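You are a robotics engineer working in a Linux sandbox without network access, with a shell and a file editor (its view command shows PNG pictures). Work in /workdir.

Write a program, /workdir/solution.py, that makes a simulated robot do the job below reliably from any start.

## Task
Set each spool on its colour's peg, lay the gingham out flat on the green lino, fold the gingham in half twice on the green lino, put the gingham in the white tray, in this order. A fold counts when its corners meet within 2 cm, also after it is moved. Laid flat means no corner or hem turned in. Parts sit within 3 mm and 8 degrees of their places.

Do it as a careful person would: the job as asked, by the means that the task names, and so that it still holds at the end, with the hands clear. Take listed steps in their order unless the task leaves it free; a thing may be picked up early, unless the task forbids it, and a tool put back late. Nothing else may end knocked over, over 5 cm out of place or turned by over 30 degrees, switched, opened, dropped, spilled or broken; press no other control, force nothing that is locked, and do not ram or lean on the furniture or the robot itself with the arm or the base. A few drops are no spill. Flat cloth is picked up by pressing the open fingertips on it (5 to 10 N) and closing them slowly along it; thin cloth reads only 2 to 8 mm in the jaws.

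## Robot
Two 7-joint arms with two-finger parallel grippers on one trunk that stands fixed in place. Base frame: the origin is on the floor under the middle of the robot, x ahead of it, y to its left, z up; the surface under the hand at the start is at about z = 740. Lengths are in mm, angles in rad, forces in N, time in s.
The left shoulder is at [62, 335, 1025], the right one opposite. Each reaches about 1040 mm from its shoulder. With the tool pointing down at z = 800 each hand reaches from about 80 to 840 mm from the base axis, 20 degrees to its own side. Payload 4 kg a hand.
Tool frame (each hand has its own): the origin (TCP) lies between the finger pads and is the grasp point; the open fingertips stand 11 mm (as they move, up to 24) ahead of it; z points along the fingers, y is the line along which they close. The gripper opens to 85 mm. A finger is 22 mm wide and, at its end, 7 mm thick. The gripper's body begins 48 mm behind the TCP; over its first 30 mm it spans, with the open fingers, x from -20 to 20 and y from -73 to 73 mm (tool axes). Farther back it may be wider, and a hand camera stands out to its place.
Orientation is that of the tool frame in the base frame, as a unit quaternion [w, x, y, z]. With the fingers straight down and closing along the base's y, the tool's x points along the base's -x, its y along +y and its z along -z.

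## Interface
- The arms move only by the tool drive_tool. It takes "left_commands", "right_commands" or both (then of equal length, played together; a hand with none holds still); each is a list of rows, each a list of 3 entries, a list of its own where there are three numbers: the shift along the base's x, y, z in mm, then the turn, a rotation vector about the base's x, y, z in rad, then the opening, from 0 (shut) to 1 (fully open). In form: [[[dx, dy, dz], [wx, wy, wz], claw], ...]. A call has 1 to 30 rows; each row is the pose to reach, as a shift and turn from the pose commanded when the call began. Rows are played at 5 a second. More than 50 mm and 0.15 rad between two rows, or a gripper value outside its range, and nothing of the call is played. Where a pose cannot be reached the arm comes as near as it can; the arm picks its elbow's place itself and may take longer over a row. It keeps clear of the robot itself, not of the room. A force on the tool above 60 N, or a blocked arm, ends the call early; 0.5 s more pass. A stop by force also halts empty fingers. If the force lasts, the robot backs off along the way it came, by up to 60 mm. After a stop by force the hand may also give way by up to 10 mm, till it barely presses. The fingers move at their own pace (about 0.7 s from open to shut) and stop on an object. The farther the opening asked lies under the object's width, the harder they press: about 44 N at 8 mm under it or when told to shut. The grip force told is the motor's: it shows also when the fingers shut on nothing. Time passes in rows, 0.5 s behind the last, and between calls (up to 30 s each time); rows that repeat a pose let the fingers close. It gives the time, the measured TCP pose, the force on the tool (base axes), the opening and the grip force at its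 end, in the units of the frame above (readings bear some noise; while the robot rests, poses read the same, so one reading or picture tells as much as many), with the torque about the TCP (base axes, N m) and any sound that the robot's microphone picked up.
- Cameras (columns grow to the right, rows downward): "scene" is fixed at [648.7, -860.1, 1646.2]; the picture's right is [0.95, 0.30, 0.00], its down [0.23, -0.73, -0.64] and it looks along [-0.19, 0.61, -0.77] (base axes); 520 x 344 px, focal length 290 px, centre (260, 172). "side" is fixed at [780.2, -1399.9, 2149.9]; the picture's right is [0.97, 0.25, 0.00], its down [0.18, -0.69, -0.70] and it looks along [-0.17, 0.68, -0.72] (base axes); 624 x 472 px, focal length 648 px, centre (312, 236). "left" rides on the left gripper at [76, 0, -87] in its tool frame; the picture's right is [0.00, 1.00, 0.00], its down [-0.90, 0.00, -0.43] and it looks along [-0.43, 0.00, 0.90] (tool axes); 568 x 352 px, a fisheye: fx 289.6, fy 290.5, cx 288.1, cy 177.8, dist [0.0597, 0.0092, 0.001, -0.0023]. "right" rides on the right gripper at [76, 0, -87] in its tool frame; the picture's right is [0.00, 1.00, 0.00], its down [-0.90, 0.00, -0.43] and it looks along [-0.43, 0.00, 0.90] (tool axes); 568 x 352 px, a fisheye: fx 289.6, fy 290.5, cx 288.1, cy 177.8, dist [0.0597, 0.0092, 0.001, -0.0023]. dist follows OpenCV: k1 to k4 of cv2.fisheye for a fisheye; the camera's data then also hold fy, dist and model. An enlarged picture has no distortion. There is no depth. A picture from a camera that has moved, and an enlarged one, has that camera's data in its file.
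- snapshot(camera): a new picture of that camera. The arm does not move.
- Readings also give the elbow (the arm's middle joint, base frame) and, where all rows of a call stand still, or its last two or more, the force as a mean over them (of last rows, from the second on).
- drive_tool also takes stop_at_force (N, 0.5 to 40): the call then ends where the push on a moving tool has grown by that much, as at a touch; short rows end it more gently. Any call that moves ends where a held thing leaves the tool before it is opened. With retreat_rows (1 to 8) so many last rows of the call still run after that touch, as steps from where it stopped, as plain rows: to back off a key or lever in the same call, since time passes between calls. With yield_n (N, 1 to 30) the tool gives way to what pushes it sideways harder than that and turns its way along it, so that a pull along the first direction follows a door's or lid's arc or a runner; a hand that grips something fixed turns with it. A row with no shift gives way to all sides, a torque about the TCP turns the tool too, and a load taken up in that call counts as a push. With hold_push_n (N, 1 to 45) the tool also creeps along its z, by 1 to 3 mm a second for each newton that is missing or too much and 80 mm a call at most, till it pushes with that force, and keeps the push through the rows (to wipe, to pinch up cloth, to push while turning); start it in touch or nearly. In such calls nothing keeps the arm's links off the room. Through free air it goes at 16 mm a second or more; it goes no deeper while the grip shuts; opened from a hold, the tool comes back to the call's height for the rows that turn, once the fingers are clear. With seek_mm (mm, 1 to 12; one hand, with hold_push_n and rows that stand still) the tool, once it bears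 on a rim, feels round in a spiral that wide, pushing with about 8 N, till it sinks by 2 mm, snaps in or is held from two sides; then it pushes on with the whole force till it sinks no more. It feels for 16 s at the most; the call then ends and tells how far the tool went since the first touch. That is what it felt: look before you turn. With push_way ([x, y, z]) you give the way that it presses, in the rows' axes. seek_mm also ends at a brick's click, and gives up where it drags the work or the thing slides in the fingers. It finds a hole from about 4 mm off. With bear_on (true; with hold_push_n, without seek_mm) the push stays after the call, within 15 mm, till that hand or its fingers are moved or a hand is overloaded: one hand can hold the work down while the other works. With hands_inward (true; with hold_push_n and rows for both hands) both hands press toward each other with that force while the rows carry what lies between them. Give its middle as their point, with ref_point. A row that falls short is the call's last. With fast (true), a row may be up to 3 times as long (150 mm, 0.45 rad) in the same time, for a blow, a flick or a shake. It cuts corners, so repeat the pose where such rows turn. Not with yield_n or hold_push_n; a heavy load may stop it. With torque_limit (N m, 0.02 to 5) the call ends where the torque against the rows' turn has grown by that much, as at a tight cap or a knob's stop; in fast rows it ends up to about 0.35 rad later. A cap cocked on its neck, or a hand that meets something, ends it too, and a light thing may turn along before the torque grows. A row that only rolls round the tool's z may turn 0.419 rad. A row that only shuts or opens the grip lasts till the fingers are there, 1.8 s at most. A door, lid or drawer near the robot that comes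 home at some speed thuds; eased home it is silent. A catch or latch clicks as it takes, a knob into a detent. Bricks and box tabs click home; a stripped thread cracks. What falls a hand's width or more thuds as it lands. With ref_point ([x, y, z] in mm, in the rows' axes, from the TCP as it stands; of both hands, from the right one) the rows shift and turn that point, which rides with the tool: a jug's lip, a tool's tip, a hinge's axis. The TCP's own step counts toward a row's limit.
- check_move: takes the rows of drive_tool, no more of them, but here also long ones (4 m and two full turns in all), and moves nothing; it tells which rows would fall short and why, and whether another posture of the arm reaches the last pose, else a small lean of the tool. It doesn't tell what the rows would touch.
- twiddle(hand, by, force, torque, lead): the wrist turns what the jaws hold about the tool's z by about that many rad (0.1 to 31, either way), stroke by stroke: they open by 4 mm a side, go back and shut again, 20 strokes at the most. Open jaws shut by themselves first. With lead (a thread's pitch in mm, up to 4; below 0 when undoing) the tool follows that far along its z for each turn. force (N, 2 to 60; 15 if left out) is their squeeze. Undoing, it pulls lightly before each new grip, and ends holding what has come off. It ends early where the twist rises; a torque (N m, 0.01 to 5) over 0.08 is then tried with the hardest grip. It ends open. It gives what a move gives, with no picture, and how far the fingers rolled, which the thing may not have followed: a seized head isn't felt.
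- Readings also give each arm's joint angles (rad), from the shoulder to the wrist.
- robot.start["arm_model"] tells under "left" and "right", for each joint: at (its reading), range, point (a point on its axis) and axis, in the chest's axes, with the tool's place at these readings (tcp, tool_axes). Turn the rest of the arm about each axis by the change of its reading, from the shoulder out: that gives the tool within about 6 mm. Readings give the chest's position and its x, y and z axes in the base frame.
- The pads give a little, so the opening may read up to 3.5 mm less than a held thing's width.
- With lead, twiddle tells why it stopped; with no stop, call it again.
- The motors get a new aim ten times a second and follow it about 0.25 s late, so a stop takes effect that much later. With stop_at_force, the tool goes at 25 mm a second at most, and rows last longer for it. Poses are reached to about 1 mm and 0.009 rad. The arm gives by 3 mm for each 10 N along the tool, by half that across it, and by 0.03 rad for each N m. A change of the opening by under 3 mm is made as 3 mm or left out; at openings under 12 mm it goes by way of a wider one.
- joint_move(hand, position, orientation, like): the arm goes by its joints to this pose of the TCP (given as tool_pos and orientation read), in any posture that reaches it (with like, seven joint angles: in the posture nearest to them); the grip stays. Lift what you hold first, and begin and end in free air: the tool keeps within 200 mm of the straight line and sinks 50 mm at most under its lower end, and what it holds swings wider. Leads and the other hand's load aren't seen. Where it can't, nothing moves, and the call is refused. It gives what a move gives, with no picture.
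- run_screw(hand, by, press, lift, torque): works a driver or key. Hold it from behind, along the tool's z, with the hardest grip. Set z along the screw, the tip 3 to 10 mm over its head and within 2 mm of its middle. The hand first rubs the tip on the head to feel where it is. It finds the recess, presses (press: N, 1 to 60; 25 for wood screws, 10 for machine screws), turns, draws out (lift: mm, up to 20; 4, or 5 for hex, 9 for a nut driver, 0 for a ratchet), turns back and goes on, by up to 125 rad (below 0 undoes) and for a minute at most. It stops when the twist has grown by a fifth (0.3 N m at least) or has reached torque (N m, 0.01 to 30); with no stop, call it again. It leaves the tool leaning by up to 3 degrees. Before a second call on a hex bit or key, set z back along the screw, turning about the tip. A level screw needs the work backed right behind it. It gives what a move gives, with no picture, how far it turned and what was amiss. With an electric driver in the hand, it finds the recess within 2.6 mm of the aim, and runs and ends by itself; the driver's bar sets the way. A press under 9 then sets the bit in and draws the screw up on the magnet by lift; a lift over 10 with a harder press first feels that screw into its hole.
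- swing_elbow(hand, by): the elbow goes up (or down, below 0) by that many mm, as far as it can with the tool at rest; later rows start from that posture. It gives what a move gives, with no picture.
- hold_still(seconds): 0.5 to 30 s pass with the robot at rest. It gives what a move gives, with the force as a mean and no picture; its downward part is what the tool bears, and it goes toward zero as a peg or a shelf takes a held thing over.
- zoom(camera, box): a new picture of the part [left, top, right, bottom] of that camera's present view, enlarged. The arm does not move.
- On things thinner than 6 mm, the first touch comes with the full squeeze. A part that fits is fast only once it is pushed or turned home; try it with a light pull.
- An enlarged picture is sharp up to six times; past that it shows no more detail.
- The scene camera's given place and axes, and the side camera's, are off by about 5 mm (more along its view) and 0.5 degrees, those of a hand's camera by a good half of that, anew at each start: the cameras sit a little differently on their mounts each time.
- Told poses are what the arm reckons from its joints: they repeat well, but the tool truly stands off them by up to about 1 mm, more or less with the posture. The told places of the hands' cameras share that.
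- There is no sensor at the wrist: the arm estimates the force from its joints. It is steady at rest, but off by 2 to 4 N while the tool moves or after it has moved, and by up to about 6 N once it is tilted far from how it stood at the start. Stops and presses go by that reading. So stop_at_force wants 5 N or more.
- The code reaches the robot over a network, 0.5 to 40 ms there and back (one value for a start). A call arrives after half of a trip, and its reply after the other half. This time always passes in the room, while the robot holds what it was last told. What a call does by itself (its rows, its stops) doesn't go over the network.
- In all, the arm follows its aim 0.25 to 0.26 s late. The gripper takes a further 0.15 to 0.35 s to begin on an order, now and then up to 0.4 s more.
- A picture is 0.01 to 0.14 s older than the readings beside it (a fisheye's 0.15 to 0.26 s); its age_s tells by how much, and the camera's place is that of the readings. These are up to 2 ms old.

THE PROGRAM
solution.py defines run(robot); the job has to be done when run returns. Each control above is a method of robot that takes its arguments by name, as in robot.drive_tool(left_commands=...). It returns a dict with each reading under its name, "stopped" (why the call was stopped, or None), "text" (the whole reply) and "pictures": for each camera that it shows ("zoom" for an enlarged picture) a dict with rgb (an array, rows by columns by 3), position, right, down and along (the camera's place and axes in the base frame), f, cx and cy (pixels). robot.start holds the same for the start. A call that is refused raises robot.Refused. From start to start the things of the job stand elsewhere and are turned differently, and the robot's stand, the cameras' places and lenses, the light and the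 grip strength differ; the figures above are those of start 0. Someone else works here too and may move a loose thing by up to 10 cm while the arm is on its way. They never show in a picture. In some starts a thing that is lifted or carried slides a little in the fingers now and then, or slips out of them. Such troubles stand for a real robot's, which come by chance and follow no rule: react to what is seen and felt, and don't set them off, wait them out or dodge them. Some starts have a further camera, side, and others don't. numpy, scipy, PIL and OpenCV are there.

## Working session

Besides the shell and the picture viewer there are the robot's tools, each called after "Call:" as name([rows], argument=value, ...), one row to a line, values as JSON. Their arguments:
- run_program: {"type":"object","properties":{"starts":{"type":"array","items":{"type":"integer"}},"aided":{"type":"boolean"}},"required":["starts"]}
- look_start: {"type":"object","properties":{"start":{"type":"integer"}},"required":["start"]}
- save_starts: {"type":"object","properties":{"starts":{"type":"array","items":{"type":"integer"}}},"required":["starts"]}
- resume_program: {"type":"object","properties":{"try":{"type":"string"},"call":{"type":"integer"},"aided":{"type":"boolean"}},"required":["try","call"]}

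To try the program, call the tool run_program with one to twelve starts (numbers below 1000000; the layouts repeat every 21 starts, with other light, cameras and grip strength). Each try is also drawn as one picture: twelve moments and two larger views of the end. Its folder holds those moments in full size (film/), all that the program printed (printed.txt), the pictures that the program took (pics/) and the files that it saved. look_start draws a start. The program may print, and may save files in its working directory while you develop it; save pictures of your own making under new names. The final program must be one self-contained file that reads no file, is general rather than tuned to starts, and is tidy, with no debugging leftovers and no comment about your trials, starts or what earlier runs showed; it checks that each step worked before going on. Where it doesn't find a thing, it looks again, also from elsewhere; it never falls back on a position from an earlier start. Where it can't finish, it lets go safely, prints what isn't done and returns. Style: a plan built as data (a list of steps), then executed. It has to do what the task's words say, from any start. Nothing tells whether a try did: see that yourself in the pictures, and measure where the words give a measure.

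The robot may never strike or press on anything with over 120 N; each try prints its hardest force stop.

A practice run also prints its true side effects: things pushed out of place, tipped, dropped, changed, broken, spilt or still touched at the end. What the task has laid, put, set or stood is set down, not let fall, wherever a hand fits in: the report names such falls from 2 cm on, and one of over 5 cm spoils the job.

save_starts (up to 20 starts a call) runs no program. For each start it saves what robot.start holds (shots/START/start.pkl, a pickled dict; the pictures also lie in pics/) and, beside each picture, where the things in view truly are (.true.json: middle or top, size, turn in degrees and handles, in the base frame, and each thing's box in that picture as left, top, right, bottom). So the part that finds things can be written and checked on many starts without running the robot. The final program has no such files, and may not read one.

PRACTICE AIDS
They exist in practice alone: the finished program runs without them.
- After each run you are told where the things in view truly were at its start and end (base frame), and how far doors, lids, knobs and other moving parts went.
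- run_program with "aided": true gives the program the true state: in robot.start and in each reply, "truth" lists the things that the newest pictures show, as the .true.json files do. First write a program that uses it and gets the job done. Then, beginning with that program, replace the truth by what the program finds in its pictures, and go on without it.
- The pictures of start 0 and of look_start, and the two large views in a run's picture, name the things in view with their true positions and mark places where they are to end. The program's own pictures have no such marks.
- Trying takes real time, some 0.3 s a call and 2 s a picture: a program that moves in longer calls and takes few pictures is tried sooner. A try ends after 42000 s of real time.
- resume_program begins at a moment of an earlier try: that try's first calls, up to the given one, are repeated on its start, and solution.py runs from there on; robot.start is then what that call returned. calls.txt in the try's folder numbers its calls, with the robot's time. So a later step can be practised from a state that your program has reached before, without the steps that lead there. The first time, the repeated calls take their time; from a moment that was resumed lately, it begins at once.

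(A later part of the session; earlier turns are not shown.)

```bash
cd /workdir && wc -l dev/*.py | tail -40
```

```text
     8 dev/prep.py
    19 dev/rough.py
   367 dev/see.py
   309 dev/see_v1.py
   150 dev/seecloth.py
    61 dev/seecloth_v1.py
    15 dev/seq.py
   325 dev/spools.py
   268 dev/spools_v1.py
    26 dev/sq.py
    14 dev/sqs.py
    24 dev/sum.py
    16 dev/t1.py
    17 dev/t10.py
    17 dev/t11.py
     5 dev/t12.py
    11 dev/t13.py
    11 dev/t14.py
    16 dev/t15.py
    18 dev/t16.py
    19 dev/t17.py
     7 dev/t2.py
     8 dev/t3.py
    17 dev/t4.py
     8 dev/t5.py
     6 dev/t6.py
     9 dev/t7.py
    14 dev/t9.py
    10 dev/tail.py
     4 dev/tm.py
     9 dev/towsim.py
    21 dev/trace.py
    71 dev/tray.py
    15 dev/varpics.py
    10 dev/vz.py
    20 dev/w.py
    21 dev/x.py
    37 dev/y.py
     9 dev/z.py
  9195 total
```

```bash
cd /workdir && cat dev/cloth.py
```

```text
# ---------------------------------------------------------------- the cloth

PINCH_WIDTH, PINCH_PUSH = 40.0, 6.0
SIDE_WIDTH, SIDE_HOLD = 35.0, 30.5
LANDING = ((44, 0.4), (33, 0.4), (24, 0.4), (14, 0.24), (5, 0.0))
GOOD_CORNER = 0.15
EAR_CUT, EAR_CARRY = 8.5, 175.0
FACING_YAWS = {"left": np.pi / 2, "right": 3 * np.pi / 2}


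def yaw_along(hand, way):
    """The yaw at which the fingers close along this way, so that it points to the other hand at a yaw of pi."""
    return np.pi + wrap(heading(way) + side_of(hand) * np.pi / 2)


def over_table(xy, yaw, width=PINCH_WIDTH):
    return Pose(at(xy, TABLE + tip_ahead(width) + 7), yaw, width=width)


def fingertips(pose):
    return pose.p + tip_ahead(0) * pose.axes[:, 2]


def by_fingertips(point, yaw, lean=(0.0, 0.0), hand=None):
    """The pose with the shut fingertips at this point; for a given hand, leaning as that one needs to reach it."""
    pose = Pose(point, yaw, lean, 0)
    pose = pose.shifted(point - fingertips(pose))
    pose = reachable(hand, pose) if hand else pose
    return pose.shifted(point - fingertips(pose))


def hem_pose(hand, hem, abreast=False):
    """The pose just over the cloth in which the fingers close along the hem; abreast, with the camera over the cloth."""
    if abreast:
        return over_table(hem.xy + 12 * hem.inward + (SIDE_HOLD - FROM_SIDE) * hem.along,
                          easy_yaw(hand, hem.xy, heading(-hem.inward), 2 * np.pi), SIDE_WIDTH)
    return over_table(hem.xy + FROM_HEM * hem.inward, yaw_along(hand, hem.along))


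def arms_apart(poses):
    """How far each hand is from the other arm, seen from above."""
    return min(np.linalg.norm(np.linspace(SHOULDER[hand], poses[hand].p, 40)[:, :2] - poses[other(hand)].p[:2], axis=1).min()
               for hand in HANDS)


class Cloth:
    """Lays the gingham out flat."""

    def __init__(self, bench, spools, tray):
        self.bench, self.arms, self.spools, self.tray = bench, bench.arms, spools, tray
        self.place = self.strip = self.far_end = self.wood = self.levels = self.view = self.sheet = None
        self.last_way = 1

    def choose_place(self):
        """Looks the table over and finds the widest strip of free lino."""
        self.bench.survey()
        view = self.bench.table
        cloth = view.gingham()
        bare = view.grown(view.grown(view.lino | view.grown(cloth, 12), 12), -12)
        ys, x = view.xy[:, 0, 1], 510.0
        blocked = ys[np.any(~bare & (abs(view.xy[..., 0] - x) < SIDE / 2), 1)]
        room = abs(ys[:, None] - blocked).min(1) - SIDE / 2
        y = ys[np.argmax(np.minimum(room, 50) - 0.1 * abs(ys))]
        self.place, self.strip = np.array([x, y]), (blocked[blocked < y].max(), blocked[blocked > y].min())
        ahead = ~bare & (abs(view.xy[..., 1] - y) < SIDE / 2 - 20) & (view.xy[..., 0] > x + SIDE / 2)
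        self.far_end = np.min(view.xy[ahead, 0] - 30, initial=780)
        if self.wood is None:
            self.wood = view.grown(view.grown(~view.lino & ~view.grown(cloth, 20), -3), 4)
        board = view.box(self.spools.board, self.spools.way, 170, 95)
        floors = board | view.box(self.tray.middle, self.tray.way, TRAY_INSIDE, TRAY_INSIDE)
        things = view.grown(view.grown(self.wood & ~board, -6), 4) & ~view.grown(floors, -4)
        self.levels = {TABLE + 35: view.distance(things),
                       STAND_TOP + SPOOL_LENGTH + 2: view.distance(view.box(self.spools.stand, self.spools.way, 152, 32))}
        print(stamp(), "place", self.place, self.strip, 0, self.far_end)  # dev

    def make_room(self):
        """Slides the tray a little way off if the cloth would hardly fit beside it."""
        self.tray.find()
        self.choose_place()
        lacking = SIDE + 85 - (self.strip[1] - self.strip[0])
        if lacking > 15 and not self.tray.slid:
            self.tray.slide(min(lacking, TRAY_PLAY))
            self.tray.find()
            self.wood = None
            self.choose_place()
        print(stamp(), "tray", self.tray.middle, np.degrees(heading(self.tray.way)), TRUTH.get("white tray"))  # dev

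    def read(self, pictures, middle, half=330):
        self.view = view = Map(pictures, TABLE + 2, middle, half)
        outlines = view.outlines(view.gingham(self.bench.table.at(self.wood, view.xy) > 0.5))
        if not outlines or area(outlines[0]) < (np.min(half) / 3.5) ** 2:
            raise Trouble("the gingham is not in sight")
        corners = find_corners(view, outlines[0])
        show(view, outlines[0], corners)  # dev
        return outlines[0], corners

    def inspect(self, middle):
        """The outline and corners of the cloth that lies about there, seen with both hands."""
        return self.read(self.bench.look_with_both([middle + [0, 115 * side_of(h)] for h in HANDS], 470), middle)

    def find(self):
        """The outline and corners of the cloth, wherever on the table it lies."""
        with contextlib.suppress(Trouble):
            outline, corners = self.inspect(self.place)
            if abs(outline - self.place).max() < 300:
                return outline, corners
        self.choose_place()
        return self.read(self.bench.overview, (540, -85), np.array([400, 640]))

    def can_pinch(self, hand, pose):
        return in_reach(hand, pose, 20) and abs(pose.yaw - mid_yaw(hand, pose.p)) < 2.6 \
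            and clearance(self.bench.table, self.levels, pose) > 0

    def bear(self, paths, push):
        """Takes the hands through these poses while they press down."""
        self.arms.move(paths, step=8, hold_push_n=push, push_way=[0, 0, -1])

    def press(self, hands, push):
        self.bear({hand: [self.arms.pose(hand).shifted(-4 * UP)] * 4 for hand in hands}, push)

    def gather(self, poses):
        """Presses the open fingertips on the cloth, shuts them and lifts a little."""
        self.bench.travel_both(poses)
        self.press(poses, PINCH_PUSH)
        self.bear({hand: [self.arms.pose(hand).but(width=0)] for hand in poses}, PINCH_PUSH)
        self.rise(poses, 28)
        state("pinched")  # dev
        return self.holds(poses)

    def put_back(self, poses):
        """Lowers what the fingers have gathered and draws it flat again by opening them."""
        self.arms.move({hand: [pose.but(width=0)] for hand, pose in poses.items()}, step=15)
        self.press(poses, PINCH_PUSH)
        self.bear({hand: [self.arms.pose(hand).but(width=pose.width + 2)] for hand, pose in poses.items()}, PINCH_PUSH)
        self.rise(poses, 20)

    def pinch(self, poses):
        if not self.gather(poses):
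            self.put_back(poses)
            raise Trouble("the fingers missed the cloth")

    def rise(self, hands, by):
        self.arms.move({hand: [self.arms.pose(hand).shifted(by * UP)] for hand in hands}, step=28)

    def holds(self, hands):
        return all(self.arms.opening(hand) > 0.9 for hand in hands)

    def check_hold(self, hands):
        if not self.holds(hands):
            raise Trouble("the cloth is not in the fingers")

    def take_hems(self, hems):
        """Looks at each hand's place on a hem from close by and pinches it."""
        abreast = len(hems) > 1
        self.bench.travel_both({hand: eye_pose(hand, hem.xy, 240, hem_pose(hand, hem, True).yaw if abreast else None)
                                for hand, hem in hems.items()})
        poses = {}
        for hand, hem in hems.items():
            found = [h for c in self.read([self.bench.picture(hand)], hem.xy, 130)[1] for h in c.hems
                     if norm(h.xy - hem.xy) < 25 and min(h.along @ hem.along, h.inward @ hem.inward) > 0.7]
            view = self.view
            if not found and view.at(view.warmth, hem.xy + FROM_HEM * hem.inward) < 0.11:
                raise Trouble("a corner is no longer where it was seen")
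            poses[hand] = hem_pose(hand, min(found or [hem], key=lambda h: norm(h.xy - hem.xy)), abreast)
        self.pinch(poses)

    def release(self, hands):
        self.arms.grip({hand: PINCH_WIDTH for hand in hands})
        self.rise(hands, 55)
        state("released")  # dev

    def brush_down(self, hands, way):
        """Opens the hands and tips over, that way, the edge that stood between their fingers."""
        arms = self.arms
        arms.grip({hand: 24 for hand in hands})
        arms.move({hand: [arms.pose(hand).shifted(at(out * way, rise)) for out, rise in ((30, -1), (36, 20), (36, 60))]
                   for hand in hands}, step=12)

    def let_go(self):
        """Lays down on the lino whatever the hands still hold, opens them and lifts them clear."""
        arms = self.arms
        holders = [hand for hand in HANDS if arms.asked[hand] == 0 and self.holds([hand])]
        for hand in HANDS:
            if hand not in holders[:1]:
                arms.grip({hand: 50})
                self.bench.lift_clear(hand)
        for hand in holders[:1]:
            with contextlib.suppress(Trouble):
                self.trail(hand)
            arms.grip({hand: 50})
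        self.bench.go_home()

    def lane(self, hand):
        return self.place + [-200, -130 * side_of(hand)], self.place + [165, 25 + 180 * side_of(hand)]

    def trail(self, hand):
        """Lifts the held cloth till it hangs free and lays it out behind the hand."""
        self.bench.park(other(hand))
        first, last = self.lane(hand)
        now, yaw = self.arms.pose(hand), yaw_along(hand, first - last)
        lift = [now.but(p=at(now.p, TABLE + 200)), Pose(at((now.p[:2] + self.place) / 2, TABLE + 450), now.yaw, width=0),
                Pose(at(first, TABLE + 470), yaw, width=0)]
        self.bench.go(hand, *[reachable(hand, pose) for pose in lift], step=35)
        self.arms.rest(1.0)
        lay = [Pose(at(first + t * (last - first), TABLE + z), yaw, width=0) for t, z in ((0.35, 300), (0.7, 130), (1, 60))]
        self.bench.go(hand, *[reachable(hand, pose) for pose in lay], step=28)
        state("trailed")  # dev
        self.check_hold([hand])

    def shake_out(self, outline):
        """Takes the heap by its top and draws it out, so that a corner trails behind."""
        view, middle = self.view, centroid(outline)
        inside = view.xy[view.grown(view.filled(outline), -15)][::23]
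        options = ((hand, reachable(hand, over_table(xy, mid_yaw(hand, xy), 50)))
                   for xy in sorted(inside, key=lambda xy: norm(xy - middle))
                   for hand in sorted(HANDS, key=lambda h: norm(xy - SHOULDER[h][:2])))
        hand, pose = next((option for option in options if self.can_pinch(*option)), (None, None))
        if not hand:
            raise Trouble("the gingham is out of reach")
        self.bench.park(other(hand))
        self.bench.travel(hand, pose.shifted((20 if area(outline) < 0.35 * SIDE ** 2 else 6) * UP))
        self.arms.grip({hand: 0})
        state("heap")  # dev
        if self.arms.opening(hand) < 1:
            self.arms.grip({hand: pose.width})
            self.pinch({hand: pose})
        return hand

    def abreast(self, middle, z, gap, yaws=None, turn=np.pi / 2):
        """Poses of the shut hands that far apart on a level line."""
        poses = {hand: Pose(at(middle + side_of(hand) * gap / 2 * toward(turn), TABLE + z),
                            yaws[hand] if yaws else np.pi, width=0) for hand in HANDS}
        return {hand: reachable(hand, within_reach(hand, pose)) for hand, pose in poses.items()}

    def move_abreast(self, stages, **options):
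        self.bench.move({hand: [stage[hand] for stage in stages] for hand in HANDS}, **options)

    def gap(self):
        return norm(self.arms.pose("left").p - self.arms.pose("right").p)

    def hang(self, goal, height, yaws=None):
        """Lifts the cloth by both hands and brings them side by side over the goal."""
        now = {hand: self.arms.pose(hand) for hand in HANDS}
        line, middle = now["left"].p - now["right"].p, (now["left"].p + now["right"].p)[:2] / 2
        turn = wrap(np.pi / 2 - heading(line))
        self.move_abreast([self.abreast(middle + t * (goal - middle), z * height, norm(line[:2]) - 4,
                                        {h: now[h].yaw + t * ((yaws[h] if yaws else np.pi) - now[h].yaw) for h in HANDS},
                                        heading(line) + t * turn)
                           for t, z in ((0, 0.33), (0.2, 0.66), (0.5, 0.95), (0.75, 1), (1, 1))], step=35)

    def draw_taut(self, middle, height, most, yaws=None):
        """Draws the hands apart till the cloth between them is taut; tells how far apart they are then."""
        for _ in range(4):
            goal = self.abreast(middle, height, max(self.gap(), most), yaws)
            free = self.arms.move({hand: [goal[hand]] for hand in HANDS}, stop_at_force=7)
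            pull = (self.arms.force("right") - self.arms.force("left"))[1] / 2
            print("  stretch", round(self.gap()), round(pull, 1))  # dev
            if free or pull > 2.5:
                break
        state("taut")  # dev
        self.check_hold(HANDS)
        return self.gap() - (0 if free else 7)

    def spread(self):
        """Hangs the cloth between the hands and lays it down behind them; tells how far apart they are."""
        end = self.place[0] + SIDE / 2 - 18
        start = np.array([end - 467, self.place[1]])
        self.hang(start, 385)
        gap = self.draw_taut(start, 385, 440)
        aside = max(gap - SIDE, 0) / 2
        self.move_abreast([self.abreast(start + [x, y], z, gap) for x, y, z in
                           ((0, 0, 368), (100, 0, 316), (422, aside, 64), (467, aside, 59))], step=25)
        state("laid")  # dev
        return gap

    def lay_by_sides(self, hems, over=False):
        """Hangs the cloth by two opposite hems, lays it down behind the hands, turned over if asked, and strokes the held pleat flat."""
        arms, way = self.arms, np.sign(hems["left"].along[0]) * (1 if over else -1)
        yaws = FACING_YAWS
        end = self.place + [way * (SIDE / 2 - 62), 0]
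        start = np.array([np.clip(end[0] - way * 440, 215, self.far_end), end[1]])
        self.take_hems(hems)
        self.hang(start, 355, yaws)
        gap = self.draw_taut(start, 355, max(self.gap() + 6, SIDE - 28), yaws)

        def stage(xy, tips, tilt=0.0):
            poses = self.abreast(xy, tips + tip_ahead(0), gap, yaws)
            return {hand: pose.but(lean=[way * tilt, 0]).shifted(tip_ahead(0) * np.array([-way * np.sin(tilt), 0, np.cos(tilt) - 1]))
                    if tilt else pose for hand, pose in poses.items()}

        landing = [stage(end, 12)] if over else [stage(end, tips, tilt) for tips, tilt in LANDING]
        self.move_abreast([stage(start, 314), stage(start + [way * 105, 0], 276), stage(end - [way * 40, 0], 50),
                           landing[0]], step=25)
        if over:
            self.brush_down(HANDS, np.array([way, 0]))
        else:
            self.move_abreast(landing[1:], step=10)
            self.press(HANDS, PINCH_PUSH)
            self.bear({hand: [arms.pose(hand).but(width=SIDE_WIDTH + 4)] for hand in HANDS}, PINCH_PUSH)
            self.bear({hand: [arms.pose(hand).shifted([way * 25, 0, 0])] for hand in HANDS}, 4)
            self.rise(HANDS, 55)
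        self.last_way = way
        state("smoothed")  # dev

    def next_corner(self, holder, aim, adjacent):
        """Takes, with the free hand, the best corner of the cloth that trails behind the holder."""
        free, held = other(holder), self.arms.pose(holder)
        yaw = yaw_along(free, held.p[:2] - aim)
        options = []
        for corner in self.read([self.bench.look(free, aim, 430, yaw + np.pi / 2, WIDE)], aim, 300)[1]:
            distance = norm(corner.xy - held.p[:2])
            for hem in corner.hems:
                pose = hem_pose(free, hem)
                if self.can_pinch(free, pose) and arms_apart({free: pose, holder: held}) > 165:
                    merit = min(corner.quality, 0.45) + (235 < distance < 345) * (0.5 if adjacent else 0.2 * (corner.quality > 0.15))
                    options.append((merit + distance / 4000 + 0.02 * hem.along @ unit(held.p[:2] - hem.xy), corner, hem))
        if not options:
            raise Trouble("no second corner is free")
        _, corner, hem = max(options, key=lambda option: option[0])
        print("  next", corner.xy, round(corner.quality, 2), round(norm(corner.xy - held.p[:2])))  # dev
        self.take_hems({free: hem})

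    def open_out(self, holder, by_corner):
        """Opens the held cloth out, taking corner after corner with the free hand till two of them share a hem."""
        spread = False
        for _ in range(5):
            if not spread:
                self.trail(holder)
            aim = self.place + [-40, 0] if spread else np.mean(self.lane(holder), 0) + [-50, -45 * side_of(holder)]
            self.next_corner(holder, aim, spread)
            spread, by_corner = by_corner, True
            if spread and self.spread() < 350:
                break
            self.release([holder])
            holder = other(holder)
        self.release([hand for hand in HANDS if self.arms.asked[hand] == 0])

    def best_pair(self, outline, corners, way):
        """Places on two opposite hems that the hands can take together, rather at the end that trails on that way; or None."""
        pairs, open_share = [], area(outline) / SIDE ** 2
        for left, right in itertools.permutations(corners, 2):
            line, front = left.xy - right.xy, (left.hem_toward(right.xy), right.hem_toward(left.xy))
            hems = {hand: corner.hems[corner.hems[0] is hem] for hand, corner, hem in zip(HANDS, (left, right), front)}
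            shared = min(-front[0].along @ unit(line), front[1].along @ unit(line), front[0].inward @ front[1].inward) > 0.85
            square = min(-side_of(hand) * hem.inward @ unit(line) for hand, hem in hems.items()) > 0.7
            quality = min(left.quality, right.quality)
            if shared and square and 270 < norm(line) < SIDE + 25 and unit(line)[1] > 0.6 and (quality > 0.2 or open_share > 0.65) \
                    and all(self.can_pinch(hand, hem_pose(hand, hem, True)) for hand, hem in hems.items()):
                pairs.append((quality + min(norm(line), SIDE) / 200 + 0.3 * way * front[0].inward[0], hems))
        return max(pairs, key=lambda pair: pair[0])[1] if pairs else None

    def bend_back(self, hand, ear):
        """Shuts on a standing ear, turns its corner over onto the cloth, which bends the crease the other way, and returns it."""
        yaw, turn = easy_yaw(hand, ear.xy, heading(ear.inward) + np.pi / 2), 2 * wrap(heading(ear.diagonal) - heading(ear.inward))
        arc = [by_fingertips(at(ear.xy + t * EAR_CARRY * ear.diagonal, TABLE + height), yaw + t * turn, hand=hand)
               for t, height in ((0, 3), (0.14, 28), (0.34, 50), (0.63, 45), (0.86, 18), (1, 5))]
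        self.bench.travel_both({hand: arc[0].but(width=PINCH_WIDTH)})
        eye(self.bench, hand, FINGERTIPS)  # dev
        self.arms.grip({hand: 0})
        state("ear held"); eye(self.bench, hand, FINGERTIPS)  # dev
        self.bench.go(hand, *arc[1:], step=15)
        state("ear over"); eye(self.bench, hand, FINGERTIPS)  # dev
        self.bench.go(hand, *arc[-2:0:-1], arc[0].shifted(at(-3 * ear.diagonal, 3)), step=15)
        state("ear back"); eye(self.bench, hand, FINGERTIPS)  # dev
        self.brush_down([hand], -ear.inward)
        state("ear left")  # dev

    def see_ear(self, hand, index, from_outside=True):
        """Looks at one of the sheet's corners along its diagonal."""
        corner, ahead, _, behind = np.roll(self.sheet.corners, -index, 0)
        ways = [unit(ahead - corner), unit(behind - corner)]
        diagonal = unit(sum(ways))
        depth, slant = (30, 0.3) if from_outside else (80, -0.45)
        yaw = side_of(hand) * np.pi / 4 if from_outside and diagonal[0] > 0 else None
        self.bench.untwist()
        picture = self.bench.look(hand, corner + depth * diagonal, 300, yaw, WIDE, slant * diagonal)
        ear = Ear(self.read([picture], corner + 70 * diagonal, 115)[0], corner, ways)
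        note_ear(ear, ways, picture)  # dev
        return ear

    def mend_corner(self, index, idle):
        """Bends the corner back if a small part of it is creased or a larger one stands up; tells whether it lies flat then."""
        hand = "left" if self.sheet.corners[index, 1] > self.sheet.middle[1] else "right"
        self.bench.park(other(hand))
        ear, before = self.see_ear(hand, index), 45.0
        while EAR_CUT < ear.cut < before - 3:
            if ear.cut > 17 and self.see_ear(hand, index, False).cut > (0.6 + 0.08 * idle) * ear.cut:
                break
            self.bend_back(hand, ear)
            ear, before = self.see_ear(hand, index), ear.cut
        return ear.cut <= EAR_CUT

    def measure(self):
        self.bench.untwist()
        outline, corners = self.find()
        self.sheet = Sheet(outline)
        print("  sheet", self.sheet.sides, round(self.sheet.flaw, 1), round(self.sheet.area / SIDE ** 2, 3))  # dev
        return outline, corners

    def take_stock(self, idle):
        """Looks at the cloth and mends its corners if it lies open; gives its outline, its corners and those that stay turned in."""
        outline, corners = self.measure()
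        sheet = self.sheet
        if not sheet.is_open():
            return outline, corners, []
        sound = [corner.xy for corner in corners if corner.quality > 0.65 and not sheet.is_flat()]
        turned_in = [sheet.corners[index] for index in np.argsort(sheet.corners[:, 1])
                     if not is_near(sheet.corners[index], sound, 15) and not self.mend_corner(index, idle)]
        return *self.measure(), turned_in

    def lay_again(self, outline, corners, turned_in):
        """Lays the cloth by a hem, if one can be taken; turns it over if trailing has not opened a corner that lies under it."""
        sheet, way = self.sheet, self.last_way
        over = sheet.is_whole() and any(way * (corner - sheet.middle)[0] < 0 for corner in turned_in)
        pair = self.best_pair(outline, corners, -way if over else way)
        if pair:
            self.lay_by_sides(pair, over and way * pair["left"].along[0] < 0)
        return bool(pair)

    def open_anew(self, outline, corners, choice):
        """Opens the cloth out from one of its corners, or from its top if none shows."""
        self.last_way = 1
        singles = [(hand, hem) for c in corners if c.quality > GOOD_CORNER for hem in c.hems
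                   for hand in sorted(HANDS, key=lambda h: -side_of(h) * (c.xy - self.place)[1])
                   if self.can_pinch(hand, hem_pose(hand, hem))]
        if not singles:
            return self.open_out(self.shake_out(outline), False)
        hand, hem = singles[choice % len(singles)]
        self.bench.park(other(hand))
        self.take_hems({hand: hem})
        self.open_out(hand, True)

    def lay_flat(self):
        """Lays the cloth down by a hem again and again; where that gains nothing, opens it out anew."""
        self.last_way, widest, idle, attempt = 1, 0, 0, 0
        while not self.bench.is_late():
            attempt += 1
            try:
                outline, corners, turned_in = self.take_stock(idle)
                if self.sheet.is_flat() and not turned_in:
                    return
                idle = 0 if self.sheet.area > 1.015 * widest else idle + 1
                widest = max(widest, self.sheet.area)
                most_idle = 7 if self.sheet.is_open() else 2 if widest < 0.9 * SIDE ** 2 else 3
                if idle >= most_idle or not self.lay_again(outline, corners, turned_in):
                    widest = 0
                    self.open_anew(outline, corners, attempt if idle else 0)
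            except Trouble as trouble:
                print(f"gingham: {trouble}; looking again")
                self.let_go()
        raise Trouble("the gingham does not lie flat")
```

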